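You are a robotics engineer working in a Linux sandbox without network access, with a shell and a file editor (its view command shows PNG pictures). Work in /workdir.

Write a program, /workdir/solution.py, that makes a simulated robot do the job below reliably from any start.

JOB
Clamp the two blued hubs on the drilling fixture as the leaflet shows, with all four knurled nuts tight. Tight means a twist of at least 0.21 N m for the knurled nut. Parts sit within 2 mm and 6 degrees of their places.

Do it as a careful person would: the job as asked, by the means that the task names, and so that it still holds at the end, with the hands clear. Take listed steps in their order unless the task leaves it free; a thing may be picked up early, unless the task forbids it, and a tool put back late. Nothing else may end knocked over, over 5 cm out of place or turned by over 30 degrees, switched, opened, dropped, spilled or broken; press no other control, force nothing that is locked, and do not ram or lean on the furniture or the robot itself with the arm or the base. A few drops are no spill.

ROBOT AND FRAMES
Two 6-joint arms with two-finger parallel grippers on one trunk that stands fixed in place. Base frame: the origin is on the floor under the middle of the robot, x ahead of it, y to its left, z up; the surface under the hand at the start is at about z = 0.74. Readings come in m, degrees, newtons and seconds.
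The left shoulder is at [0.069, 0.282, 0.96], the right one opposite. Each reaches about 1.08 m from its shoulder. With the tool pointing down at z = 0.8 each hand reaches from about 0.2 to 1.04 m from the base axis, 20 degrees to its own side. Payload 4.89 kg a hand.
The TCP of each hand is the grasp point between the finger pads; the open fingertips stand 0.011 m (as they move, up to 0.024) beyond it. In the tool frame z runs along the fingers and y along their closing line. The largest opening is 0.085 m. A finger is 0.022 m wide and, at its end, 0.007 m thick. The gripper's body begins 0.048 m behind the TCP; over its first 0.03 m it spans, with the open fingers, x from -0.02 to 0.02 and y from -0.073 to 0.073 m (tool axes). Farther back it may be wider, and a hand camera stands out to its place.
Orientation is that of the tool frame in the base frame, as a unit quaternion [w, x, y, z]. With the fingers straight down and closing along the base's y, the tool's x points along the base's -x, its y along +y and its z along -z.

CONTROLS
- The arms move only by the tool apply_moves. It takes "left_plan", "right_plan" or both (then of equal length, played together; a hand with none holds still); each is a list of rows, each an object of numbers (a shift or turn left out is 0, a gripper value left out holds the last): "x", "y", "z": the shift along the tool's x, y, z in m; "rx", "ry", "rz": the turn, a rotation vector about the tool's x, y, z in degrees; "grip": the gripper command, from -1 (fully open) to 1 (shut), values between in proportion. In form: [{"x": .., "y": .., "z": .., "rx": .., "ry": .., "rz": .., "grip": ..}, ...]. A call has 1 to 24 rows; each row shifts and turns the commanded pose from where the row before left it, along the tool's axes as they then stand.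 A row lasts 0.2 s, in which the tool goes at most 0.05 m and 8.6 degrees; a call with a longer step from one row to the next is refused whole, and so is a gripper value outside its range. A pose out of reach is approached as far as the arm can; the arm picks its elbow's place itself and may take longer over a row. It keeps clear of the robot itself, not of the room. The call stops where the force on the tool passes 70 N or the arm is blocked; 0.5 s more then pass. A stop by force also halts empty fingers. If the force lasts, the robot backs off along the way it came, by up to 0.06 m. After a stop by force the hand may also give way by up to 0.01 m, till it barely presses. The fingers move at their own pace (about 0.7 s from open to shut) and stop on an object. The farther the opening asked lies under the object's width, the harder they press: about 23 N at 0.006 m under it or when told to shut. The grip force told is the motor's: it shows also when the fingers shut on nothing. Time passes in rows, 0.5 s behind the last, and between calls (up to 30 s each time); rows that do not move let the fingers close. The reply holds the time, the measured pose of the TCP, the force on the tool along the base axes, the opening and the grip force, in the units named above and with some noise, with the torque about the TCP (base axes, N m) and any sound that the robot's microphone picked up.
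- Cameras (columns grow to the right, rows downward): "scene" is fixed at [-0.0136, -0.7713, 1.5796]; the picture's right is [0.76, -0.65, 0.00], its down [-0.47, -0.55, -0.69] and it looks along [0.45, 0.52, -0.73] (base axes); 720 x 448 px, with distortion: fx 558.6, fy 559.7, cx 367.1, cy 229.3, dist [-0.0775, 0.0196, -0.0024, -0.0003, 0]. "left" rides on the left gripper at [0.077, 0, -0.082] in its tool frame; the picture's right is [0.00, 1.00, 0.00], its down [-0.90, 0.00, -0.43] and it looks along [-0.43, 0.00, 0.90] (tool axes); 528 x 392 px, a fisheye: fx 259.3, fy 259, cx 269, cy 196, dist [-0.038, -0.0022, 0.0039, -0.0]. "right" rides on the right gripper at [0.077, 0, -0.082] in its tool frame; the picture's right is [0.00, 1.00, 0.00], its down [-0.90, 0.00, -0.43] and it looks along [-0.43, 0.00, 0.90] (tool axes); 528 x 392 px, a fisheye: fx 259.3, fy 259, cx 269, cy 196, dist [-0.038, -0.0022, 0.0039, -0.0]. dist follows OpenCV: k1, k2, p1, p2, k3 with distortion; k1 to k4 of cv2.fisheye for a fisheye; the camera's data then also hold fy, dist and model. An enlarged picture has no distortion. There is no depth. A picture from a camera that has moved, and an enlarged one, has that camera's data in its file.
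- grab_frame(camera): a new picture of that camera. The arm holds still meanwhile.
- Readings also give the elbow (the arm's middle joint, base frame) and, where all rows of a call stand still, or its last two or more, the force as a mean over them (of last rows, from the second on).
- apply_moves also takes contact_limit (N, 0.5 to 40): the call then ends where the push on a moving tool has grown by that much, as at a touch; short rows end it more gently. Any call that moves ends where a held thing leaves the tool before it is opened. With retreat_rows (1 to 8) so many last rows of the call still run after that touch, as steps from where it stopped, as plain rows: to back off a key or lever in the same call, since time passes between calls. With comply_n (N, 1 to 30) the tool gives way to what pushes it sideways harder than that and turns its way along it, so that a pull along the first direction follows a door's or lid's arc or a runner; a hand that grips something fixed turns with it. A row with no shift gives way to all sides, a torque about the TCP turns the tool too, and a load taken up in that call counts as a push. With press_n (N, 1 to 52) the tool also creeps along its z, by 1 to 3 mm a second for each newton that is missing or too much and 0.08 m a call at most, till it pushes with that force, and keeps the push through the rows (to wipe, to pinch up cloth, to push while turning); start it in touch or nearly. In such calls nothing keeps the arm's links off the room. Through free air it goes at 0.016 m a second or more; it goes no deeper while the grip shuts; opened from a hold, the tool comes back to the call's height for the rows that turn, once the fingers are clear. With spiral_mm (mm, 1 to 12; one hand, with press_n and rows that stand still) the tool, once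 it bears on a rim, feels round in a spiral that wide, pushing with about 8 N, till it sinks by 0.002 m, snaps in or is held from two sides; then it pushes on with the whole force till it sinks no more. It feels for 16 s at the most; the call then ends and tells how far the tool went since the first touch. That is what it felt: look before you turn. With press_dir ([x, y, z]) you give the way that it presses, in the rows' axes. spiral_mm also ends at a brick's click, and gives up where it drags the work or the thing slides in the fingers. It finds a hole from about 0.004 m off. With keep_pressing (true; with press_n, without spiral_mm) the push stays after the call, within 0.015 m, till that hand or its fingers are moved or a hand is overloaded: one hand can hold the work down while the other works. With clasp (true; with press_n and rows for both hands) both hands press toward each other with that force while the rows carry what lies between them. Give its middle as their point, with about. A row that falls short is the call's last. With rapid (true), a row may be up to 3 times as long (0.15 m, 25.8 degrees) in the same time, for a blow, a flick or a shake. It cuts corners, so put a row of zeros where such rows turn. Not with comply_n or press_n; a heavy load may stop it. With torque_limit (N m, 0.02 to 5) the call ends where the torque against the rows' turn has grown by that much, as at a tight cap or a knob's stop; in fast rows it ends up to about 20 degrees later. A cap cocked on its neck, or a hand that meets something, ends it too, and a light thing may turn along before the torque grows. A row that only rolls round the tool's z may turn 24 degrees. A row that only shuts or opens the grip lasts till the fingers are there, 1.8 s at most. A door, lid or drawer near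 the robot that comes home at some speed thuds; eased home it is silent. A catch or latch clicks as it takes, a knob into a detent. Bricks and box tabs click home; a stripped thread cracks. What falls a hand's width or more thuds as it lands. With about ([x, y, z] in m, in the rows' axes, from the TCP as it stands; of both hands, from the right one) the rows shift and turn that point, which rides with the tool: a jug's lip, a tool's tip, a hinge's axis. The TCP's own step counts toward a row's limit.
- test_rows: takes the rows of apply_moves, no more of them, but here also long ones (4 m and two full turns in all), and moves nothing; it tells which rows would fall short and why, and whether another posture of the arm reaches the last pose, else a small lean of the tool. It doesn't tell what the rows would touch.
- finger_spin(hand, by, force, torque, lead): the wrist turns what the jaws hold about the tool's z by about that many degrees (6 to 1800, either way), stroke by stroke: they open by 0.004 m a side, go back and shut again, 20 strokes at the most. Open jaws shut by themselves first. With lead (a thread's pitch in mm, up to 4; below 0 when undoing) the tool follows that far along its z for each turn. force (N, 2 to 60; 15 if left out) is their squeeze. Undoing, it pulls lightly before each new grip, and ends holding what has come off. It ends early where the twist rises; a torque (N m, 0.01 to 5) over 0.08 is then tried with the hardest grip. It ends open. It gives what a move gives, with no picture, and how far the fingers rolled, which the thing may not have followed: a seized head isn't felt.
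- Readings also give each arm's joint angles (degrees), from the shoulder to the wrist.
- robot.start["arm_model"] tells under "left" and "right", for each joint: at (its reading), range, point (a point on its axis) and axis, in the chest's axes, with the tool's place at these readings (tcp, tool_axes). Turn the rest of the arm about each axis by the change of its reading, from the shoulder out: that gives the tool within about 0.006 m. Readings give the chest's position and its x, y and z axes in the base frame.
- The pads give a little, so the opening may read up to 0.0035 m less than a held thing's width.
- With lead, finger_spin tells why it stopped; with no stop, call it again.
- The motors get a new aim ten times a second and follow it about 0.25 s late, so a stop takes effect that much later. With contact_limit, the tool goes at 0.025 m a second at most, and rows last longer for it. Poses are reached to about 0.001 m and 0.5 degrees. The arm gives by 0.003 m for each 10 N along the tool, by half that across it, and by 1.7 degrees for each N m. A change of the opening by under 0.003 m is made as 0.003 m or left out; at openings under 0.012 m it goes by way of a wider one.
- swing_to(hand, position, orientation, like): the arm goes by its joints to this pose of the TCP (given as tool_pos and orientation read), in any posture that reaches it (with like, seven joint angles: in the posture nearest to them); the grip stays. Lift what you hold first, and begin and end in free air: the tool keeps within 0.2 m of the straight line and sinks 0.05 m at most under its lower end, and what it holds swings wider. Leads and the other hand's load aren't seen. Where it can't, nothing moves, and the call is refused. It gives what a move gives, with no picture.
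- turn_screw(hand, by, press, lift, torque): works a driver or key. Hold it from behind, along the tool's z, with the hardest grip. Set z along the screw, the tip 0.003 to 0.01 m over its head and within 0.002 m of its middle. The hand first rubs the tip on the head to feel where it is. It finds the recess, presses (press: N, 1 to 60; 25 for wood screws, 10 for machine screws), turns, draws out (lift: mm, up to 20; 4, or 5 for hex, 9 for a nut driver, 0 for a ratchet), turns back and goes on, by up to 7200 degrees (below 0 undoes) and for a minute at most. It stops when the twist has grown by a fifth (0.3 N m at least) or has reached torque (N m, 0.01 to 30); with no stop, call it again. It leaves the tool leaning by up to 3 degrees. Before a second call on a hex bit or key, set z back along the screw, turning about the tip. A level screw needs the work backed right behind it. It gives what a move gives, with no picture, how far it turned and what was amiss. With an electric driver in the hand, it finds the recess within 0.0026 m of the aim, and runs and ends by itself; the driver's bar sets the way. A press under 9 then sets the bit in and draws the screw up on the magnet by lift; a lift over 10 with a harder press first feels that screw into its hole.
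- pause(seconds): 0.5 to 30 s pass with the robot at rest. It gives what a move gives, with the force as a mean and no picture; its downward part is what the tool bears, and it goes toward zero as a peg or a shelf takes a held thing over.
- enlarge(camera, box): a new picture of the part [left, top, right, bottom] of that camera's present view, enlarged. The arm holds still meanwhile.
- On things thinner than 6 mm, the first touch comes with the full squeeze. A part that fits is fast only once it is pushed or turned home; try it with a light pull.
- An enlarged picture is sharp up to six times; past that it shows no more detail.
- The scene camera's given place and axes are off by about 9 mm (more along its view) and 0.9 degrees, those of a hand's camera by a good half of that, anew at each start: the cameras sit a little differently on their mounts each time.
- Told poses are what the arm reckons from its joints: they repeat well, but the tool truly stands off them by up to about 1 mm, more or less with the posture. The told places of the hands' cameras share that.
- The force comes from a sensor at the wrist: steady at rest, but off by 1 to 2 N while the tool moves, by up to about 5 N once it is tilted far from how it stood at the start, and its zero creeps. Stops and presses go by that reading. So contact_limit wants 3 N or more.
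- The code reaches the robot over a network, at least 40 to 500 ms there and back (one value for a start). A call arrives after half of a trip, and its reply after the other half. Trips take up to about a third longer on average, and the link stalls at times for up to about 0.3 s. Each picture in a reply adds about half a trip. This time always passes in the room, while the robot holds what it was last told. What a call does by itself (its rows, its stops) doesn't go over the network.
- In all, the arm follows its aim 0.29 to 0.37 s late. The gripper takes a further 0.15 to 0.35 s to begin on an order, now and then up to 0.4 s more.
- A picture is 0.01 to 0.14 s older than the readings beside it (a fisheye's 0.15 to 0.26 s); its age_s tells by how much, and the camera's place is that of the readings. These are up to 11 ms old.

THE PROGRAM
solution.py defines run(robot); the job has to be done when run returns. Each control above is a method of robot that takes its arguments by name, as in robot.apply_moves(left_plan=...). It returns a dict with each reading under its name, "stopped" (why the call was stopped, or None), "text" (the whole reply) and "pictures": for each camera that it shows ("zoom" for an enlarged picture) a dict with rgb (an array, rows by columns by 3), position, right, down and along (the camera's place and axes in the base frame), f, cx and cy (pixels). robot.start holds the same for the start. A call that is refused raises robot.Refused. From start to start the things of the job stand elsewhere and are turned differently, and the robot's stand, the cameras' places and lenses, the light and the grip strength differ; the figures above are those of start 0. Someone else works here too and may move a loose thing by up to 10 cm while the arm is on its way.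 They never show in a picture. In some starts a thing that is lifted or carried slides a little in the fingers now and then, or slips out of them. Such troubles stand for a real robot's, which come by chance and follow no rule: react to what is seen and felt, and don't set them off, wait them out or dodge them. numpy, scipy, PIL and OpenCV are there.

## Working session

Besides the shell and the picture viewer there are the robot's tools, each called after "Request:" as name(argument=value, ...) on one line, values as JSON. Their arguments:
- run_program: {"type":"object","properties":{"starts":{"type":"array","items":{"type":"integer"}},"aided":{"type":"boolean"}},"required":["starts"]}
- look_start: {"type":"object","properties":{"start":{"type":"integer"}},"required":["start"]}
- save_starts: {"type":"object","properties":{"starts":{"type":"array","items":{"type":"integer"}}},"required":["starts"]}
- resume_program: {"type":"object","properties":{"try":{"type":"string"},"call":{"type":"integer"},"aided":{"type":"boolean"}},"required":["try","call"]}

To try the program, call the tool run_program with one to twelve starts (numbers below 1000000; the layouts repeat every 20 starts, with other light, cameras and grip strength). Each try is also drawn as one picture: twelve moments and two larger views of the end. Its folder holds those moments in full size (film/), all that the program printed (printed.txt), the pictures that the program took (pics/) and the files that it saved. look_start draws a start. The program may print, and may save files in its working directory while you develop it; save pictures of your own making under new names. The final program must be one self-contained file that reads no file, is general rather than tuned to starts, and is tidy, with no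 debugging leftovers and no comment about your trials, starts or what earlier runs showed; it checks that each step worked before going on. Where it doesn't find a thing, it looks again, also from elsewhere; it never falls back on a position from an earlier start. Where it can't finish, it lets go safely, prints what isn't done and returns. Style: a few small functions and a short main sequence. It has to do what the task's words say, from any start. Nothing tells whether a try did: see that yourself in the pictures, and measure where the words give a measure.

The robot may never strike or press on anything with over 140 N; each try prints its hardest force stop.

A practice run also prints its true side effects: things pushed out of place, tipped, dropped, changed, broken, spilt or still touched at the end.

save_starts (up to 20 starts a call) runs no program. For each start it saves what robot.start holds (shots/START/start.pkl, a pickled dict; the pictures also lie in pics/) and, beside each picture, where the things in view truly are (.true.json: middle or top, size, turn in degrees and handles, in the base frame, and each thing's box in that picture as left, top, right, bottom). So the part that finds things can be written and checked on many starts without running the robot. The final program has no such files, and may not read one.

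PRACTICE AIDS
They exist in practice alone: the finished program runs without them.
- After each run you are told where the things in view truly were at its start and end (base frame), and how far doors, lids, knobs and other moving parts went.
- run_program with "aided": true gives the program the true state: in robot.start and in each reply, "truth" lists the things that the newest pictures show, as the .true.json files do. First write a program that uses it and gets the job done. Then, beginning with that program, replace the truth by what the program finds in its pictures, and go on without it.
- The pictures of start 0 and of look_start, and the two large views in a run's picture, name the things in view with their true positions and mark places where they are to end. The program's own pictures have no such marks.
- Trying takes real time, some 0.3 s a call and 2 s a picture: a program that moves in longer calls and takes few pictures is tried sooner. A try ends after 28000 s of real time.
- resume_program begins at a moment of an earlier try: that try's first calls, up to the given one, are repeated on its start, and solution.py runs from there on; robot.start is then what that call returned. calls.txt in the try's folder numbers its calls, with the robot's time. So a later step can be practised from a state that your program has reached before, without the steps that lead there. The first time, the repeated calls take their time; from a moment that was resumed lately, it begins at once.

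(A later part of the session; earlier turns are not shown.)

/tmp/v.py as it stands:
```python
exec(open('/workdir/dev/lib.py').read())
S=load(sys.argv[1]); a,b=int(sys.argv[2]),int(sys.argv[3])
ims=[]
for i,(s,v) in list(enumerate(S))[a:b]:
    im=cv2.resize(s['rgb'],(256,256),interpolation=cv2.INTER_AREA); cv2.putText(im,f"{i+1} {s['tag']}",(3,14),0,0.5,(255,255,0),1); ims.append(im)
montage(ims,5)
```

```bash
cd /workdir && ls && wc -l src/*.py && cat src/60_job.py
```

```text
dev
pics
runs
shots
solution.py
src
start0
   85 src/10_base.py
  189 src/20_arm.py
  280 src/25_shapes.py
  210 src/30_view.py
  204 src/40_bench.py
  114 src/50_plan.py
   43 src/55_way.py
  457 src/60_job.py
 1582 total
# ---------------------------------------------------------------- the job

class Job:
    def __init__(self, robot):
        self.robot = robot
        self.arms = [Arm(robot, "right"), Arm(robot, "left")]
        self.arms[0].other, self.arms[1].other = self.arms[::-1]
        self.bench = Bench()
        self.twists = []    # what each nut has borne

    @property
    def plate(self):
        return self.bench.furniture[PLATE].pose

    def use(self, arm):
        arm.other.park()
        return arm

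    def view_from(self, arm, spot, height, yaw, lean, target, radius):
        """Look at the target from over the spot, or from as near to there as the arm gets."""
        self.use(arm)
        with suppress(Trouble):
            arm.travel(arm.overhead(spot, height, yaw, lean))
        return arm.look(target, radius)

    # ------------------------------------------------------------ getting to know the bench

    def find_plate(self, arm):
        for x, y in ((0.52, -0.05), (0.7, -0.05), (0.55, -0.3), (0.55, 0.2), (0.4, 0)):
            view = self.view_from(arm, (x, y), 0.48, 0, 10, [x + 0.08, y, BENCH], 0.4)
            for score, pose in scan(view, PLATE.looks[0], most=1):
                if score > 0.4:
                    self.bench.furniture[PLATE] = Part(PLATE, pose)
                    return
        raise Trouble("the fixture was not found")

    def calibrate(self, arm):
        """Find the hand camera's true mounting from views of the plate; returns the plate's pose."""
        look = PLATE.looks[0]
        middle = carry(self.plate, [0, 0, 25 * MM])
        ahead = np.degrees(np.arctan2(*(middle - arm.base)[1::-1]))

        def view_of(point, yaw, offset, height, radius):
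            return self.view_from(arm, point + offset, height, ahead + yaw, 0, point, radius)

        def fit_to(views, start, reaches):
            def plate(numbers):
                return start @ frame(*numbers[:2], yaw=numbers[2])

            numbers = fit(views, look.edges, lambda n, view: view.pose @ inv(view.pose @ nudge(n[3:])) @ plate(n),
                          [0.02, 0.02, 5, 0.01, 0.01, 0.01, 0.02, 0.02, 0.02], reaches)
            arm.mount = arm.mount @ nudge(numbers[3:])
            for view in views:
                view.pose = view.told @ arm.mount
            return plate(numbers)

        far = [view_of(middle, yaw, shift * frame(yaw=ahead)[:3, 0], 0.33, 0.19)
               for yaw, shift in ((-100, 0.02), (0, -0.09), (100, 0.02))]
        rough = [pose[:3, 3] for view in far for _, pose in scan(view, look, most=1) if gap(pose, self.plate) < 0.06]
        plate = frame(*np.mean(rough or [self.plate[:3, 3]], 0), heading(self.plate))
        plate = fit_to(far, plate, (40, 30, 15, 8, 4, 2))
        rough_plate = plate
        near = [view_of(carry(plate, [x * MM, y * MM, 25 * MM]), yaw, -0.077 * frame(yaw=ahead + yaw)[:3, 0], 0.21, 0.1)
                for x, y, yaw in ((40, 65, 135), (-40, 65, 45), (-40, -65, -45), (40, -65, -135))]
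        plate = fit_to(far + near, plate, (4, 2, 1, 0.5))
        log("calibrated", plate[:2, 3] / MM, heading(plate), heading(rough_plate), arm.mount[:3, 3] / MM, np.array([100 * view.agreement(look.edges, plate) for view in far + near]))
        if min(view.agreement(look.edges, plate) for view in far + near) < 0.45:
            raise Trouble(f"the {arm.name} camera could not be calibrated")
        return plate

    def find_leaflet(self, arm):
        target = carry(self.plate, [0.24, 0, 0])
        for x, y, lean in ((-0.05, 0, -10), (-0.1, -0.12, -15), (0.05, 0, 25), (0, 0.12, 0)):
            view = self.view_from(arm, carry(self.plate, [x, y, 0]), 0.46, 0, lean, target, 0.36)
            if self.bench.find_furniture(LEAFLET, [view]):
                for each in self.arms:
                    each.fence = self.bench.furniture[LEAFLET].pose
                return
        log("no leaflet")

    def survey(self, arm, offsets, height=0.38):
        """Look down on these places, given from the plate's middle and for the arm's side."""
        spots = [carry(self.plate, [x, y * arm.side, 0]) for x, y in offsets]
        views = [self.view_from(arm, spot - (0.02, 0, 0), height, 0, 8, spot, 0.55 * height) for spot in spots]
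        self.bench.find_furniture(BLOCK, views)
        for view in views:
            self.bench.update(view)

    def explore(self):
        first, second = self.arms
        offsets = ((-0.1, 0.18), (-0.1, 0.45), (0.16, 0.45), (0.16, 0.2), (0.16, 0.02))
        self.find_plate(first)
        self.find_leaflet(first)
        self.bench.furniture[PLATE].pose = self.calibrate(first)
        self.survey(first, offsets)
        second.bias = self.plate @ inv(self.calibrate(second))
        second.aim = second.pose
        self.survey(second, offsets)
        log("explored", *[sum(part.kind is kind for part in self.bench.loose) for kind in LOOSE])

    def lookout(self, point):
        """The arm that is best placed to look at a point, with its fingers out of the way."""
        arm = min(self.arms, key=lambda arm: abs(point[1] - arm.base[1]) - 0.2 * (arm.aim[2, 3] < BENCH + 0.33))
        self.use(arm).set_opening(0.085)
        return arm

    def close_views(self, point):
        """Three looks at a point from different sides."""
        arm = self.lookout(point)
        ahead = np.degrees(np.arctan2(*(point - arm.base)[1::-1]))
        return [self.view_from(arm, point - 0.085 * frame(yaw=yaw)[:3, 0], 0.28, yaw, 0, point, 0.12)
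                for yaw in (ahead - 110, ahead, ahead + 110)]

    def look_around(self, point, kind):
        """Take in the bench round a point; returns the places there where a fallen part of this kind may lie."""
        view = self.view_from(self.lookout(point), point - (0.02, 0, 0), 0.38, 0, 8, point, 0.19)
        self.bench.find_furniture(BLOCK, [view])
        self.bench.update(view)
        log("  around", *[(part.kind.name, (part.middle * 1000).round().tolist(), round(float(part.quality), 2)) for part in self.bench.loose if norm(part.middle - point) < 0.15])
        return self.bench.suspects(view, kind)

    def track_down(self, kind, hints, spots, failed=()):
        """Look closely at the hinted parts and then at these spots, until it is plain where and how a part lies."""
        self.bench.loose = [part for part in self.bench.loose if part not in hints]
        for spot in [hint.middle for hint in hints] + spots:
            found = self.bench.hunt(self.close_views(spot), kind, spot)
            if found:
                hints = [replace(found, failed=list(failed))]
                break
        self.bench.loose += hints

    def search(self, kind):
        """Go over the whole bench, more closely than at first, until a part of this kind turns up."""
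        for y, x in product((0, -0.24, -0.48, 0.24, 0.48), (-0.16, 0.02, 0.2)):
            suspects = self.look_around(carry(self.plate, [x, y, 0]), kind)
            self.track_down(kind, self.bench.at_hand(kind)[:1], suspects)
            if self.bench.at_hand(kind):
                return
        raise Trouble(f"no {kind.name} was found that the fingers can take")

    # ------------------------------------------------------------ moving one part

    def approach(self, plan):
        """Go down over the part in two steps, checking each time that it still lies there."""
        arm, part, grip = self.use(plan.arm), plan.part, plan.grip
        planned, top = part.pose, max(carry(part.pose, part.look.edges[:, 0])[:, 2])
        tip = carry(plan.start @ grip.tool, [0, 0, fingertip(grip.width)])[2]
        for height in (max(BENCH + 0.105, top + 0.03), top + 0.012):
            hover = raised(plan.start @ grip.tool, height - tip)
            if height > top + 0.02:
                arm.travel(hover)
                arm.set_opening(grip.width + PLAY)
                self.bench.update(arm.look(part.middle, 0.1))
            else:
                arm.move(hover, 0.02)
                seen = locate(arm.look(part.middle, 0.05), part.kind, part.look, part.pose, self.bench.others(part))
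                log("look", (seen.pose - planned)[:2, 3] / MM, (seen.pose - part.pose)[:2, 3] / MM, wrap(heading(seen.pose) - heading(part.pose)), seen.quality)
                if seen.quality > 0.4 and gap(seen.pose, part.pose) < 3 * MM:
                    part.pose = seen.pose
                elif len(part.failed) < 2:
                    raise Trouble(f"the {part.kind.name} is not where it was")
            if part not in self.bench.loose or gap(part.pose, planned) > 6 * MM:
                raise Trouble(f"the {part.kind.name} has moved")
            plan.start, planned = part.pose @ inv(planned) @ plan.start, part.pose
            if crowding(self.bench.others(part), grip, raised(plan.start @ grip.tool, 0.3 * MM)) == np.inf:
                raise Trouble(f"there is no room round the {part.kind.name}")

    def take(self, plan):
        """Close the jaws on the part; returns its pose in the tool frame."""
        arm, grip = plan.arm, plan.grip
        tool = plan.start @ grip.tool
        stopped = arm.move(tool, 0.005, contact_limit=8)
        if norm((arm.pose - tool)[:3, 3]) > 2.5 * MM:
            raise Trouble(f"the fingers did not get round the {plan.part.kind.name}")
        if grip.sink:
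            arm.move(raised(tool, -grip.sink), MM, contact_limit=4)
        arm.set_opening(grip.width - 9 * MM)
        log("take", stopped, (inv(plan.start @ grip.tool) @ arm.pose)[:3, 3] / MM, arm.opening / MM, arm.read("force"))
        self.check_grip(arm, plan.part.kind, plan.grip)
        self.bench.loose.remove(plan.part)
        plan.taken = True
        held = inv(arm.pose) @ plan.start
        held[1, 3] = inv(grip.tool)[1, 3]
        return held

    def check_grip(self, arm, kind, grip):
        if not -4.5 * MM < arm.opening - grip.width < 3 * MM:
            raise Trouble(f"the {kind.name} is not in the fingers")

    def inspect(self, plan, held):
        """Measure where the part sits in the fingers now; it counts as slid or tipped only if that fits much better."""
        arm, edges = plan.arm, plan.part.kind.looks[0].edges
        self.check_grip(arm, plan.part.kind, plan.grip)
        pivot = frame(*carry(held, edges[:, 0].mean(0)))
        view = arm.look(carry(arm.pose, pivot[:3, 3]), 0.03 + plan.part.kind.radius / 2)

        def fitted(slid, slack, reaches):
            def where(n, _=None):
                return raised(arm.pose, -slid * MM) @ pivot @ frame(n[0], n[1], n[2], n[4], n[3]) @ inv(pivot) @ held

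            pose = where(fit([view], edges, where, slack, reaches + (2, 1, 0.5, 0.3)))
            log("  fit", slid, (pose - arm.pose @ held)[:3, 3] / MM, view.agreement(edges, pose))
            return view.agreement(edges, pose), inv(arm.pose) @ pose

        twist = 1 if plan.part.kind is STRAP else 1e-6
        quality, pose = fitted(0, [2 * MM, MM, 1e-7, 1e-6, twist], ())
        for slid, reaches in ((0, ()), (2, ()), (4, ()), (0, (8, 5, 3))):
            other = fitted(slid, [3 * MM, MM, 3 * MM, 5, twist], reaches)
            if other[0] > quality + 0.1:
                quality, pose = other
        return pose

    def lower(self, plan, held, entry):
        """Feel the part down into its place; returns whether it got there."""
        arm, goal = plan.arm, raised(plan.goal @ inv(held), plan.grip.sink)
        if arm.move(raised(goal, entry + 4 * MM), 0.015, contact_limit=15):
            return not entry
        off = (arm.pose - goal)[:2, 3] / MM
        if entry and plan.part.kind is RING:
            # A held ring tips and jams; let go in the pocket's mouth, it slides home.
            return not arm.move(raised(goal, entry - 1.5 * MM), 2 * MM, contact_limit=8)
        stopped = arm.move(raised(goal, -3 * MM), 2 * MM, contact_limit=8)
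        log("lower", off, bool(stopped), (arm.pose - goal)[:3, 3] / MM, arm.read("force"))
        self.check_grip(arm, plan.part.kind, plan.grip)
        if entry and (arm.pose - goal)[2, 3] > 2 * MM:
            arm.follow([arm.aim] * 2, press_n=12, spiral_mm=4, press_dir=[float(c) for c in -arm.aim[2, :3]])
            log("spiral", {k: v for k, v in arm.reading.items() if not k.startswith(("left", "right", "chest", "text"))}, (arm.pose - goal)[:3, 3] / MM)
            self.check_grip(arm, plan.part.kind, plan.grip)
        return (arm.pose - goal)[2, 3] < 4 * MM or not entry

    def seat(self, plan, held, entry):
        """Carry the held part to its goal and set it down there."""
        plan.arm.go_along(carrying_way(plan.arm, self.bench, plan, held))
        above = plan.arm.aim
        for _ in range(3):
            held = self.inspect(plan, held) if entry else held
            if self.lower(plan, held, entry):
                return
            plan.arm.move(above, 0.015)
        raise Trouble(f"the {plan.part.kind.name} would not go into its place")

    def transfer(self, plan, entry):
        """Move a part from where it lies to its goal; one that cannot be seated there is put back."""
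        arm = plan.arm
        self.approach(plan)
        held = self.take(plan)
        try:
            self.seat(plan, held, entry)
        except Trouble as trouble:
            arm.note(self.robot.pause(seconds=1.5))
            log("  at", arm.pose[:3, 3] / MM, arm.opening / MM, arm.read("grip_force"), "from", plan.start[:3, 3] / MM, trouble)
            if arm.is_holding:
                self.seat(replace(plan, goal=plan.start), held, 0.0)
                self.bench.loose.append(plan.part)
            raise
        arm.set_opening(plan.grip.width + PLAY)
        arm.rise()
        if not self.bench.shows(arm.look(plan.place.middle, 0.055), plan.place):
            raise Trouble(f"the {plan.part.kind.name} does not sit in its place")

    def drag(self, part):
        """Roll or slide a part under the fingertips, out of a spot where the fingers cannot get round it."""
        stroke = choose_drag(self.arms, self.bench, part)
        if stroke:
            arm, start, end = stroke
            log("TROUBLE drag", arm.name, start[:3, 3] / MM, end[:3, 3] / MM)
            with suppress(Trouble):
                self.use(arm).travel(raised(start, 0.08))
                arm.set_opening(FINGERTIPS.width)
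                if arm.move(raised(start, -3 * MM), 5 * MM, contact_limit=4):
                    log("TROUBLE touched", arm.pose[:3, 3] / MM, arm.read("force"))
                    arm.follow([arm.aim] * 4 + arm.between(arm.aim, at_height(end, arm.aim[2, 3]), 3 * MM), press_n=5)
                    log("TROUBLE dragged", arm.pose[:3, 3] / MM, arm.read("force"))
            arm.rise()

    def recover(self, plan, known):
        """After a mishap, back off and look where the part has got to; returns whether that is its place."""
        arm, part, bench = plan.arm, plan.part, self.bench
        part.failed.append(plan.grip)
        arm.let_go(plan.grip.width + PLAY)
        arm.rise()
        point = at_height(arm.pose, BENCH)[:3, 3]
        if plan.taken and gap(arm.pose, plan.goal) < 0.1:
            if sum(bench.shows(view, plan.place) for view in self.close_views(plan.place.middle)) > 1:
                return True
        suspects = self.look_around(point, part.kind)
        hints = [other for other in bench.lying(part.kind) if other is part or other not in known]
        if plan.taken or not hints or len(part.failed) > 1:
            spots = [point, *suspects, at_height(plan.start, BENCH)[:3, 3], *(point + circle(140, 0, count=5))]
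            self.track_down(part.kind, hints, spots, part.failed)
        return False

    # ------------------------------------------------------------ the nuts

    @contextmanager
    def straddle(self, nut):
        """Put the open jaws of the handier arm round a nut, with the wrist wound back, and take them off after."""
        tool = at_height(nut.pose, NUT_HOME) @ NUT.grips[0].tool
        tools = {arm: tool @ frame(yaw=WOUND_BACK - arm.posture(tool)[1]) for arm in self.arms}
        arm = min(tools, key=lambda arm: strain(arm, tools[arm]) + arm.posture(tool)[0] - (gap(arm.aim, tool) < 0.2))
        self.use(arm).travel(at_height(tools[arm], arm.TRAVEL_HEIGHT))
        arm.act([NUT_FREE], arm.aim)
        try:
            if arm.move(tools[arm], 0.015):
                raise Trouble("the fingers met something at a nut")
            yield arm
        finally:
            arm.act([NUT_FREE])
            arm.rise()

    def run_down(self, nut):
        """Spin a nut down its stud by long strokes of the wrist, until it bites."""
        with self.straddle(nut) as arm:
            for stroke in range(9):
                bites = arm.roll(-2 * WOUND_BACK, [NUT_SHUT, {"z": 1.5 * MM}], torque_limit=0.2)
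                self.check_grip(arm, NUT, NUT.grips[0])
                if bites:
                    break
                arm.roll(2 * WOUND_BACK, [NUT_FREE, {"z": -1.5 * MM}])
            log("rundown", stroke, arm.posture(arm.aim)[1], bites and bites[:90])
        nut.pose = at_height(nut.pose, NUT_HOME)

    def pull_tight(self, nut):
        """Keep a nut under twist while it beds in; returns the twists that the wrist felt, if the nut is home."""
        with self.straddle(nut) as arm:
            zero = np.mean([arm.twist_after(0) for _ in range(4)])
            arm.act([NUT_SHUT] + [{"rz": 8}] * 15, torque_limit=0.4)
            twists = [arm.twist_after(0) - zero]
            for _ in range(45):
                twists.append(arm.twist_after(2 * ramp(twists[-1], 0.32, 0.22)) - zero)
            log("pull", np.array(twists) * 100, arm.read("grip_force"), arm.posture(arm.pose)[1])
        home = Part(NUT, at_height(nut.pose, NUT_HOME))
        return twists if self.bench.shows(arm.look(home.middle, 0.055), home) else []

    def tighten(self, nut):
        """Returns the twist that the nut bore in three readings; a weak grip slips on the knurl and takes more goes."""
        twists = [0.0] * 3
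        for _ in range(5):
            with suppress(Trouble):
                twists = sorted(twists + self.pull_tight(nut))
                if twists[-3] >= TIGHT + 0.03:
                    break
                self.run_down(nut)
        return twists[-3]

    # ------------------------------------------------------------ one step of the leaflet

    def next_plan(self, kind, places):
        """The next move for a part of this kind; one that lies on the fixture goes first."""
        for failures in range(6):
            if not self.bench.at_hand(kind):
                self.search(kind)
            parts = self.bench.at_hand(kind)
            parts = [part for part in parts if self.bench.furniture[PLATE].distance(part.middle) < 0.02][:1] or parts
            plan = choose(self.arms, self.bench, parts, places) or choose_detour(self.arms, self.bench, parts, places)
            if plan:
                return plan
            log("TROUBLE no plan", *[part.middle / MM for part in parts])
            if failures:
                self.loosen(parts[0])
            self.track_down(kind, parts[:1], [], parts[0].failed)
            self.look_around(parts[0].middle, kind)
        raise Trouble(f"there is no way to take a {kind.name}")

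    def attempt(self, plan, final):
        """Carry out a plan, to the part's final place or to a spot on the bench; returns whether it got there."""
        kind = plan.part.kind
        known = self.bench.lying(kind)
        log("plan", kind.name, plan.arm.name, plan.part.pose[:2, 3], plan.cost, plan.grip.width * 1000, plan.grip.lean, plan.grip.along, plan.goal[:2, 3], final or kind.looks.index(plan.place.look))
        try:
            self.transfer(plan, kind.entry * MM * final)
            if final and kind is NUT:
                self.run_down(plan.place)
        except (Trouble, self.robot.Refused) as trouble:
            log("TROUBLE", trouble)
            if not self.recover(plan, known):
                return False
        (self.bench.seated if final else self.bench.loose).append(plan.place)
        return True

    def set_aside(self, part, things):
        """Lay a part on a free spot, where it is easy to take among these things; returns whether a way was found."""
        stops = [Part(part.kind, frame(*spot)) for spot in self.bench.free_spots()]
        plan = choose(self.arms, self.bench, [part], [stop for stop in stops if effort(self.arms, things, stop) < 3])
        if plan:
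            self.attempt(plan, final=False)
        return bool(plan)

    def loosen(self, part):
        """Make room round a hemmed-in part: take a neighbour on the mat away, or else draw the part itself out."""
        neighbours = [other for other in self.bench.loose
                      if other is not part and other.distance(part.middle) < 0.035 and other.pose[2, 3] < BENCH + 0.02]
        if not any(self.set_aside(other, self.bench.others(other)) for other in neighbours):
            self.drag(part)

    def fetch_early(self):
        """Parts that the growing fixture would shut in are first laid where they stay easy to take."""
        fixed, built = list(self.bench.furniture.values()), []
        for kind, x, height in STEPS:
            built += self.places(kind, x, height)
            for _ in range(5):
                parts = [part for part in self.bench.at_hand(kind)
                         if effort(self.arms, fixed + built, part) > max(effort(self.arms, fixed, part), 5) + 6]
                if not any(self.set_aside(part, fixed + built) for part in parts):
                    break

    def install(self, kind, places):
        for _ in range(len(places) + 14):
            plan = self.next_plan(kind, places)
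            final = plan.place in places
            if self.attempt(plan, final) and final:
                places.remove(plan.place)
            if not places:
                return self.bench.finish(kind)
        raise Trouble(f"{len(places)} of the {kind.name}s could not be put in place")

    def places(self, kind, x, height):
        """A step's places on the plate: this far to either side of each pocket, and facing it."""
        return [Part(kind, self.plate @ frame(along * MM, y * MM, height * MM, 180 * (along > 0)))
                for y in POCKETS for along in sorted({-x, x})]

    def report(self):
        counts = {f"{kind.name}(s) to put in place": (4 if x else 2) - len(self.bench.placed(kind))
                  for kind, x, _ in STEPS}
        counts["nut(s) to tighten"] = 4 - sum(twist >= TIGHT for twist in self.twists)
        undone = ", ".join(f"{count} {words}" for words, count in counts.items() if count)
        print(f"Not done: {undone}." if undone else "Both hubs are clamped.")
        print("Twist on the nuts in N m:", ", ".join(f"{twist:.3f}" for twist in self.twists) or "none")

    def withdraw(self):
        for arm in self.arms:
            with suppress(Trouble, self.robot.Refused):
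                arm.let_go(max(arm.opening, min(arm.opening + PLAY * arm.is_holding, 0.085)))
                arm.park()


NUT_HOME = BENCH + 73.2 * MM    # where a nut bites
TIGHT = 0.21                    # N m
WOUND_BACK = -160               # the wrist's roll at the beginning of a stroke
NUT_SHUT, NUT_FREE = jaws(21 * MM), jaws(30 * MM + PLAY)
# The leaflet's steps: the part, its distance from a pocket's middle and its height over the bench, in millimetres.
STEPS = ((RING, 0, 13), (HUB, 0, 19), (POST, 87, 14), (STRAP, 58, 56), (WASHER, 58, 68), (NUT, 58, 80.5))


def run(robot):
    job = Job(robot)
    try:
        job.explore()
        job.fetch_early()
        for kind, x, height in STEPS:
            job.install(kind, job.places(kind, x, height))
        for nut in job.bench.placed(NUT):
            job.twists.append(job.tighten(nut))
    except Exception as trouble:    # whatever stops the job, the hands still let go and get clear
        print(f"Stopped: {trouble}.")
    job.withdraw()
    job.report()
```

```bash
cd /workdir && cat src/10_base.py src/20_arm.py && cat dev/final.py
```

```text
"""Clamp the two hubs on the drilling fixture, in the order of the leaflet.

The hand cameras are calibrated on the fixture and survey the bench. Then the nest rings, hubs, heel posts,
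straps, washers and nuts are put on one by one, each checked by touch and by sight, and the nuts are tightened.

Lengths are in metres, angles in degrees and poses are 4x4 matrices in the base frame.
A part's own frame lies in the middle of its underside, with z up; a strap's x points to its nose.
"""
from contextlib import contextmanager, suppress
from dataclasses import dataclass, field, replace
from functools import cached_property, lru_cache
from itertools import product

import cv2
import numpy as np
from numpy.linalg import inv, norm
from scipy.ndimage import map_coordinates
from scipy.optimize import least_squares
from scipy.spatial.transform import Rotation

MM = 0.001
BENCH = 0.740    # height of the bench top


class Trouble(Exception):
    """A step did not work out."""


# ---------------------------------------------------------------- geometry

def frame(x=0.0, y=0.0, z=0.0, yaw=0.0, tilt=0.0):
    """A pose that is tilted about y and then turned about the vertical."""
    pose = np.eye(4)
    pose[:3, :3] = Rotation.from_euler("ZY", [yaw, tilt], degrees=True).as_matrix()
    pose[:3, 3] = x, y, z
    return pose


def nudge(step):
    """The pose for a shift and a rotation vector (radians), given as six numbers."""
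    pose = frame(*step[:3])
    pose[:3, :3] = Rotation.from_rotvec(step[3:6]).as_matrix()
    return pose


def raised(pose, height):
    return frame(z=height) @ pose


def at_height(pose, height):
    return raised(pose, height - pose[2, 3])


def spun(pose, angle):
    """The pose, turned about the vertical through its own origin."""
    return frame(*pose[:3, 3], angle) @ frame(*-pose[:3, 3]) @ pose


def carry(pose, points):
    return np.asarray(points) @ pose[:3, :3].T + pose[:3, 3]


def heading(pose):
    return np.degrees(np.arctan2(-pose[0, 1], pose[1, 1]))


def wrap(angle):
    return (angle + 180) % 360 - 180


def unit(vectors):
    return vectors / np.maximum(norm(vectors, axis=-1, keepdims=True), 1e-12)


def gap(pose, other):
    """Level distance between two poses."""
    return norm(pose[:2, 3] - other[:2, 3])


def fingertip(opening):
    """How far the fingertips stand beyond the TCP; they swing out as the jaws close."""
    return np.sqrt(0.0575 ** 2 - (opening / 2 - 0.0055) ** 2) - 0.033


FINGERS_DOWN = frame(tilt=180)


# ---------------------------------------------------------------- arms

def jaws(width):
    """The row that sets the jaws to this opening."""
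    return {"grip": float(np.clip(1 - 2 * width / 0.085, -1, 1))}


class Arm:
    """One arm with its gripper and its hand camera."""

    TRAVEL_HEIGHT = BENCH + 0.17

    def __init__(self, robot, name):
        self.robot, self.name, self.reading = robot, name, robot.start
        self.side = 1 if name == "left" else -1
        self.base = np.add(robot.start["arm_model"][name]["point"][0], robot.start["chest position"])
        self.mount = np.eye(4)    # true camera pose within the told one
        self.bias = np.eye(4)     # brings this arm's told poses in line with the other's
        self.aim = self.pose
        self.lens = robot.start["pictures"][name]
        self.camera = inv(self.pose) @ camera_pose(self.lens)
        self.fence = None         # pose of the leaflet; the hand crosses only in front of it
        self.other = None

    def read(self, key):
        return np.array(self.reading[f"{self.name}_{key}"])

    @property
    def pose(self):
        pose = frame(*self.read("tool_pos"))
        pose[:3, :3] = Rotation.from_quat(np.roll(self.read("orientation"), -1)).as_matrix()
        return self.bias @ pose

    def posture(self, pose):
        """Distance from shoulder to wrist, and the wrist's roll, with the tool at this pose."""
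        wrist = pose[:3, 3] - 0.242 * pose[:3, 2] - self.base
        swing = np.arctan2(wrist[1], wrist[0]) + self.side * np.arcsin(0.134 / max(norm(wrist[:2]), 0.135))
        across = np.array([-np.sin(swing), np.cos(swing), 0])
        ahead = unit(np.cross(pose[:3, 2], across))
        stretch = norm(wrist - 0.1 * ahead + self.side * 0.134 * across)
        return stretch, np.degrees(np.arctan2(ahead @ pose[:3, 1], -ahead @ pose[:3, 0]))

    def between(self, start, end, step=0.04, turn=8.0):
        """Poses from start to end, turning the way that the wrist allows and skirting the arm's base."""
        spin = wrap(heading(end) - heading(start))
        rolled = self.posture(start)[1] - self.posture(end)[1]
        spin += 360 * np.round((rolled - spin) / 360)
        lean = Rotation.from_matrix((inv(frame(yaw=spin) @ start) @ end)[:3, :3]).as_rotvec()
        shift = end[:3, 3] - start[:3, 3]
        radii = [min(norm(pose[:2, 3] - self.base[:2]), 0.4) for pose in (start, end)]

        def at(share):
            pose = frame(yaw=spin * share) @ start @ nudge(np.r_[0, 0, 0, lean * share])
            pose[:3, 3] = start[:3, 3] + shift * share
            out = pose[:2, 3] - self.base[:2]
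            pose[:2, 3] += unit(out) * max(0.0, np.interp(share, (0, 1), radii) - norm(out))
            return pose

        length = 30 * norm(np.diff([at(share)[:3, 3] for share in np.linspace(0, 1, 31)], axis=0), axis=1).max()
        count = int(max(length / step, (abs(spin) + np.degrees(norm(lean))) / turn)) + 1
        return [at(share) for share in np.arange(1, count + 1) / count]

    def behind(self, pose):
        """How far the pose lies behind the leaflet's front edge."""
        return 0.0 if self.fence is None else max(0.0, carry(inv(self.fence), pose[:3, 3])[0])

    def aloft(self, pose, height):
        """The poses that lead from this one up to the given height and out in front of the leaflet."""
        poses = [pose, raised(pose, max(0.0, height - pose[2, 3]))]
        if self.behind(pose) > 0 and poses[1][2, 3] < BENCH + 0.3:
            poses.append(frame(*-self.behind(pose) * self.fence[:3, 0]) @ poses[1])
        return poses

    def route(self, start, target, **pace):
        """Poses that lead up, across and down to the target."""
        height = max(self.TRAVEL_HEIGHT, min(start[2, 3], target[2, 3]))
        corners = self.aloft(start, height) + self.aloft(target, height)[::-1]
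        return [pose for a, b in zip(corners, corners[1:]) if not np.allclose(a, b, atol=1e-5)
                for pose in self.between(a, b, **pace)]

    def rows(self, poses):
        steps = [inv(a) @ b for a, b in zip([self.aim] + poses, poses)]
        numbers = [np.r_[s[:3, 3], Rotation.from_matrix(s[:3, :3]).as_rotvec(degrees=True)] for s in steps]
        return [dict(zip(("x", "y", "z", "rx", "ry", "rz"), map(float, row))) for row in numbers]

    def can_follow(self, poses):
        self.other.park()
        return "fall short" not in self.robot.test_rows(**{f"{self.name}_plan": self.rows(poses[:24])})["text"]

    def can_reach(self, *targets):
        return self.can_follow([pose for start, target in zip((self.aim,) + targets, targets)
                                for pose in self.route(start, target, step=0.3, turn=60)])

    def note(self, reading, aim=None):
        """Keep a reply, and draw the remembered aim toward the measured pose."""
        self.reading = reading
        pose = self.pose
        off = inv(pose) @ (pose if aim is None else aim)
        turn = Rotation.from_matrix(off[:3, :3]).as_rotvec()
        on_track = norm(off[:3, 3]) < 1.2 * MM and norm(turn) < np.radians(0.7)
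        self.aim = pose @ nudge(np.r_[off[:3, 3], turn] * (0.6 if on_track else 0.0))
        return reading["stopped"]

    def follow(self, poses, **options):
        """Run through the poses; returns why the arm stopped early, or None."""
        loaded = self.is_holding
        for first in range(0, max(len(poses) - 1, 1), 23):
            batch = poses[first:first + 24]
            reading = self.robot.apply_moves(**{f"{self.name}_plan": self.rows(batch)}, **options)
            if self.note(reading, None if reading["stopped"] else batch[-1]):
                return reading["stopped"]
            if loaded and not self.is_holding:
                return "the part left the fingers"
            off = self.aim - batch[-1]
            if (norm(off[:3, 3]) > 8 * MM or abs(off).max() > 0.08) and "press_n" not in options:
                return "out of reach"
        return None

    def move(self, target, step=0.04, **options):
        return self.follow(self.between(self.aim, target, step) + [target], **options)

    def go_along(self, poses):
        stopped = self.follow(poses + poses[-1:])
        if stopped or norm(self.pose[:3, 3] - poses[-1][:3, 3]) > 5 * MM:
            raise Trouble(f"the {self.name} arm did not get to its place ({stopped or 'out of reach'})")

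    def travel(self, target):
        self.go_along(self.route(self.aim, target) or [target])

    def rise(self):
        return self.move(self.aloft(self.aim, self.TRAVEL_HEIGHT)[1])

    @property
    def opening(self):
        return float(self.read("grip_width"))

    @property
    def is_holding(self):
        return self.read("grip_force") > 8

    def act(self, rows, aim=None, **options):
        return self.note(self.robot.apply_moves(**{f"{self.name}_plan": rows}, **options), aim)

    def set_opening(self, width):
        self.act([jaws(width)], self.aim)

    def let_go(self, width):
        """Open the jaws; what they hold is first lowered until it rests on something."""
        if self.is_holding:
            self.move(at_height(self.aim, BENCH + 0.02), 5 * MM, contact_limit=8)
        self.set_opening(width)

    def roll(self, angle, first, **options):
        """Run the first rows, then roll the wrist as fast as it goes."""
        count = int(abs(angle) / 23.5) + 1
        return self.act(first + [{"rz": angle / count}] * count, **options)

    def twist_after(self, angle):
        """Roll the wrist a little; returns the torque about the vertical as it comes to rest."""
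        self.act([{"rz": float(angle)}])
        return self.read("moment")[2]

    def park(self):
        rest = frame(0.36, 0.66 * self.side, BENCH + 0.38, 45 * self.side) @ FINGERS_DOWN
        if gap(self.aim, rest) > 0.02:
            self.travel(rest)

    def overhead(self, spot, height, yaw, lean=0.0):
        """A reachable tool pose that has the camera as nearly as may be at this height over the spot."""
        pose = frame(yaw=yaw, tilt=lean) @ FINGERS_DOWN
        pose[:3, 3] = np.r_[spot[:2], BENCH + height] - carry(pose, self.camera[:3, 3])
        while not 0.25 < self.posture(pose)[0] < 0.795:
            outward = unit(pose[:2, 3] - self.base[:2])
            pose[:2, 3] += outward * (0.01 if self.posture(pose)[0] < 0.5 else -0.01)
        return pose

    def look(self, point, radius):
        """An enlarged picture of the ball round this point."""
        local = carry(inv(self.pose @ self.camera @ self.mount), point)
        angle = np.arctan2(norm(local[:2]), local[2])
        middle = np.array([self.lens["cx"], self.lens["cy"]]) + self.lens["f"] * angle * unit(local[:2])
        size = np.array(self.lens["rgb"].shape[1::-1])
        half = np.clip(self.lens["f"] * np.arctan(radius / norm(local)), size[0] / 12, size[1] / 2)
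        middle = np.clip(middle, half, size - half)
        box = [int(edge) for edge in np.r_[middle - half, middle + half]]
        picture = self.robot.enlarge(camera=self.name, box=box)["pictures"]["zoom"]
        return View(picture, self.pose, self.opening, self.mount, self.bias)
import glob,re,ast
s='\n\n'.join(open(f).read().rstrip('\n')+'\n' for f in sorted(glob.glob('/workdir/src/*.py')))
s=re.sub(r'(?m)^ *log\(.*\n','',s)
def sub(a,b):
    global s
    assert a in s,a
    s=s.replace(a,b)
sub('        rough_plate = plate\n','')
sub('        off = (arm.pose - goal)[:2, 3] / MM\n','')
sub('stopped = arm.move(','arm.move(')
sub('for stroke in range','for _ in range')
sub('        except Trouble as trouble:\n            arm.note','        except Trouble:\n            arm.note')
sub("except (Trouble, self.robot.Refused) as trouble:","except (Trouble, self.robot.Refused):")
open('/workdir/solution.py','w').write(s)
t=ast.parse(s)
for f in ast.walk(t):
    if isinstance(f,ast.FunctionDef):
        st={n.id for n in ast.walk(f) if isinstance(n,ast.Name) and isinstance(n.ctx,ast.Store)}|{a.arg for a in f.args.args}|{h.name for h in ast.walk(f) if isinstance(h,ast.ExceptHandler) and h.name}
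        ld={n.id for n in ast.walk(f) if isinstance(n,ast.Name) and isinstance(n.ctx,ast.Load)}
        if st-ld-{'_','self'}: print('unused',f.name,st-ld)
names=[n.name for n in ast.walk(t) if isinstance(n,(ast.FunctionDef,ast.ClassDef))]+[n.id for a in t.body if isinstance(a,ast.Assign) for n in ast.walk(a) if isinstance(n,ast.Name) and isinstance(n.ctx,ast.Store)]+[a.asname or a.name for n in t.body if isinstance(n,(ast.Import,ast.ImportFrom)) for a in n.names]
print('once',[n for n in names if len(re.findall(r'\b'+n+r'\b',s))<2])
L=s.split('\n'); print(len(L),'lines; long:',[(i+1,len(l)) for i,l in enumerate(L) if len(l)>120])
exec(s,{'__name__':'builtins'})
```

```bash
cd /workdir && python3 /tmp/v.py 051_start175 25 34; ls runs | tail -20; cat runs/051_start175/log.txt | cut -c1-220 | tail -80
```

```text
044_start147
044_start148
044_start149
044_start150
044_start151
044_start152
044_start153
044_start154
044_start155
045_start148
045_start151
046_start151
047_start151
048_start151
049_start168
049_start175
049_start188
049_start208
050_start175
051_start175
558 #1   around ('washer', [661.0, 97.0, 768.0], 0.96) ('knurled nut', [741.0, -39.0, 748.0], 0.82) ('heel post', [721.0, -22.0, 749.0], 0.82)
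564 #2   around ('knurled nut', [470.0, 119.0, 748.0], 0.85) ('knurled nut', [517.0, 58.0, 748.0], 0.82) ('heel post', [432.0, -22.0, 749.0], 1.0)
564 #2 TROUBLE posts [720.5 -22.3 749.0] [432.2 -21.7 749.0]
564 #2 TROUBLE no plan [720.5 -22.3 749.0]
596 #5 hunt [720.5 -22.3 749.0] ([721.1, -22.6, 749.0], 1.13, 1, 90)
610 #6   around ('washer', [661.0, 96.0, 768.0], 0.96) ('knurled nut', [741.0, -39.0, 748.0], 0.82) ('heel post', [721.0, -23.0, 749.0], 0.78)
610 #6 TROUBLE no plan [720.8 -22.7 749.0]
610 #6 plan knurled nut left [0.741 -0.039] 5.24 30.00 0 0 [0.560 0.120] 0
636 #8 look [0.2 0.1] [0.2 0.1] -0.00 0.61
636 #8 take None [0.1 -0.3 -0.2] 29.10 [-1.3 -0.1 1.1]
636 #8 STOP 650.40 left ['follow', 'move', 'lower', 'seat'] stopped in row 5 (left hand): the force on the tool changed by as much as was asked; the commanded pose now lies on the row's line, as far along as the tool got
636 #8 lower [0.3 0.2] True [0.4 0.1 0.1] [-0.2 0.0 1.4]
654 #9 confirm [0.3 0.4] 0.81
671 #12 hunt [720.8 -23.1 749.0] ([720.9, -22.8, 749.0], 1.19, 1, 90)
683 #13   around ('washer', [661.0, 96.0, 768.0], 0.96) ('heel post', [720.0, -23.0, 749.0], 0.89)
683 #13 TROUBLE no plan [720.5 -22.8 749.0]
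683 #13 TROUBLE drag right [722.0 -11.3 782.3] [752.0 -11.3 782.3]
683 #13 STOP 719.30 right ['follow', 'move', 'drag', 'loosen'] stopped in row 18 (right hand): the force on the tool changed by as much as was asked; the commanded pose now lies on the row's line, as far along as the too
683 #13 TROUBLE touched [721.5 -10.9 781.7] [-0.7 0.9 1.4]
683 #13 TROUBLE dragged [753.0 -11.2 781.7] [-0.4 -0.4 4.6]
683 #13 STOP 725.40 right ['follow', 'move', 'rise', 'drag'] stopped in row 3 (right hand): the held thing left the tool; the commanded pose is now the measured one [752.6 -11.5 844.7] [0.9 0.4 0.0]
740 #16 hunt [720.5 -22.8 749.0] ([740.4, -18.3, 749.0], 1.34, 1, 90)
755 #17   around ('washer', [660.0, 97.0, 768.0], 0.97) ('heel post', [740.0, -18.0, 749.0], 1.01)
755 #17 plan heel post right [0.419 -0.000] 33.60 18.00 0 27 [0.400 0.060] 1
784 #19 look [0.0 0.1] [0.0 0.1] -0.29 1.45
784 #19 take None [-0.4 0.3 -0.5] 17.70 [0.6 0.9 0.8]
784 #19 lower [0.3 0.8] False [0.3 0.1 -0.6] [-1.4 1.1 5.2]
800 #20 confirm [0.3 0.8] 1.41
800 #20 plan heel post left [0.400 0.060] 17.95 18.00 -30 0 [0.508 -0.164] True
823 #22 look [-3.4 2.2] [-3.4 2.2] 5.45 1.29
823 #22 TROUBLE the heel post is not where it was
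836 #23   around ('knurled nut', [470.0, 119.0, 748.0], 0.88) ('knurled nut', [516.0, 58.0, 748.0], 0.84) ('heel post', [387.0, 40.0, 749.0], 0.97)
836 #23 plan heel post left [0.399 0.062] 22.99 18.00 -45 0 [0.508 -0.164] True
850 #25 look [-0.1 0.5] [-0.1 0.5] 0.60 1.18
850 #25 take None [0.1 0.3 0.5] 17.70 [-0.7 -2.5 1.3]
863 #26   fit 0 [-0.1 -0.7 0.4] 0.22
863 #26   fit 0 [-1.3 1.0 -0.6] 0.34
863 #26   fit 2 [-5.2 4.7 -2.0] -0.05
863 #26   fit 4 [3.8 -3.1 -5.1] 0.28
863 #26   fit 0 [0.4 -2.7 -0.2] 0.35
863 #26 lower [0.2 -0.2] False [-0.1 -0.0 0.4] [-1.1 1.9 6.2]
874 #27 confirm [-0.1 -0.5] 0.65
874 #27 plan heel post right [0.752 0.004] 38.38 18.00 0 15 [0.780 -0.100] 1
905 #29 look [0.2 -0.3] [0.2 -0.3] -0.47 1.50
905 #29 take None [-0.2 -0.4 0.3] 17.70 [0.2 0.2 0.4]
905 #29 lower [0.0 -0.2] False [0.0 -0.1 0.1] [-1.1 0.5 4.3]
922 #30 confirm [0.0 0.5] 1.51
922 #30 plan heel post right [0.780 -0.100] 21.50 18.00 -45 0 [0.682 -0.164] True
936 #32 look [0.4 0.2] [0.4 0.2] -0.08 1.32
936 #32 take None [0.2 -0.0 -0.3] 17.70 [-0.6 0.4 3.1]
952 #33   fit 0 [0.3 1.1 0.8] 0.15
952 #33   fit 0 [4.2 -5.5 0.3] 0.18
952 #33   fit 2 [-0.1 1.9 -1.9] -0.14
952 #33   fit 4 [-0.6 2.0 -3.7] 0.29
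952 #33   fit 0 [-0.6 2.2 1.2] 0.37
952 #33 lower [0.6 -0.6] False [-0.4 0.3 -2.9] [-1.6 0.2 -0.4]
963 #34 confirm [0.2 -0.0] 0.83
963 #34 real 295.10 cpu 114.15 MB 294.55 (-1, -1) (-1, -1)
```

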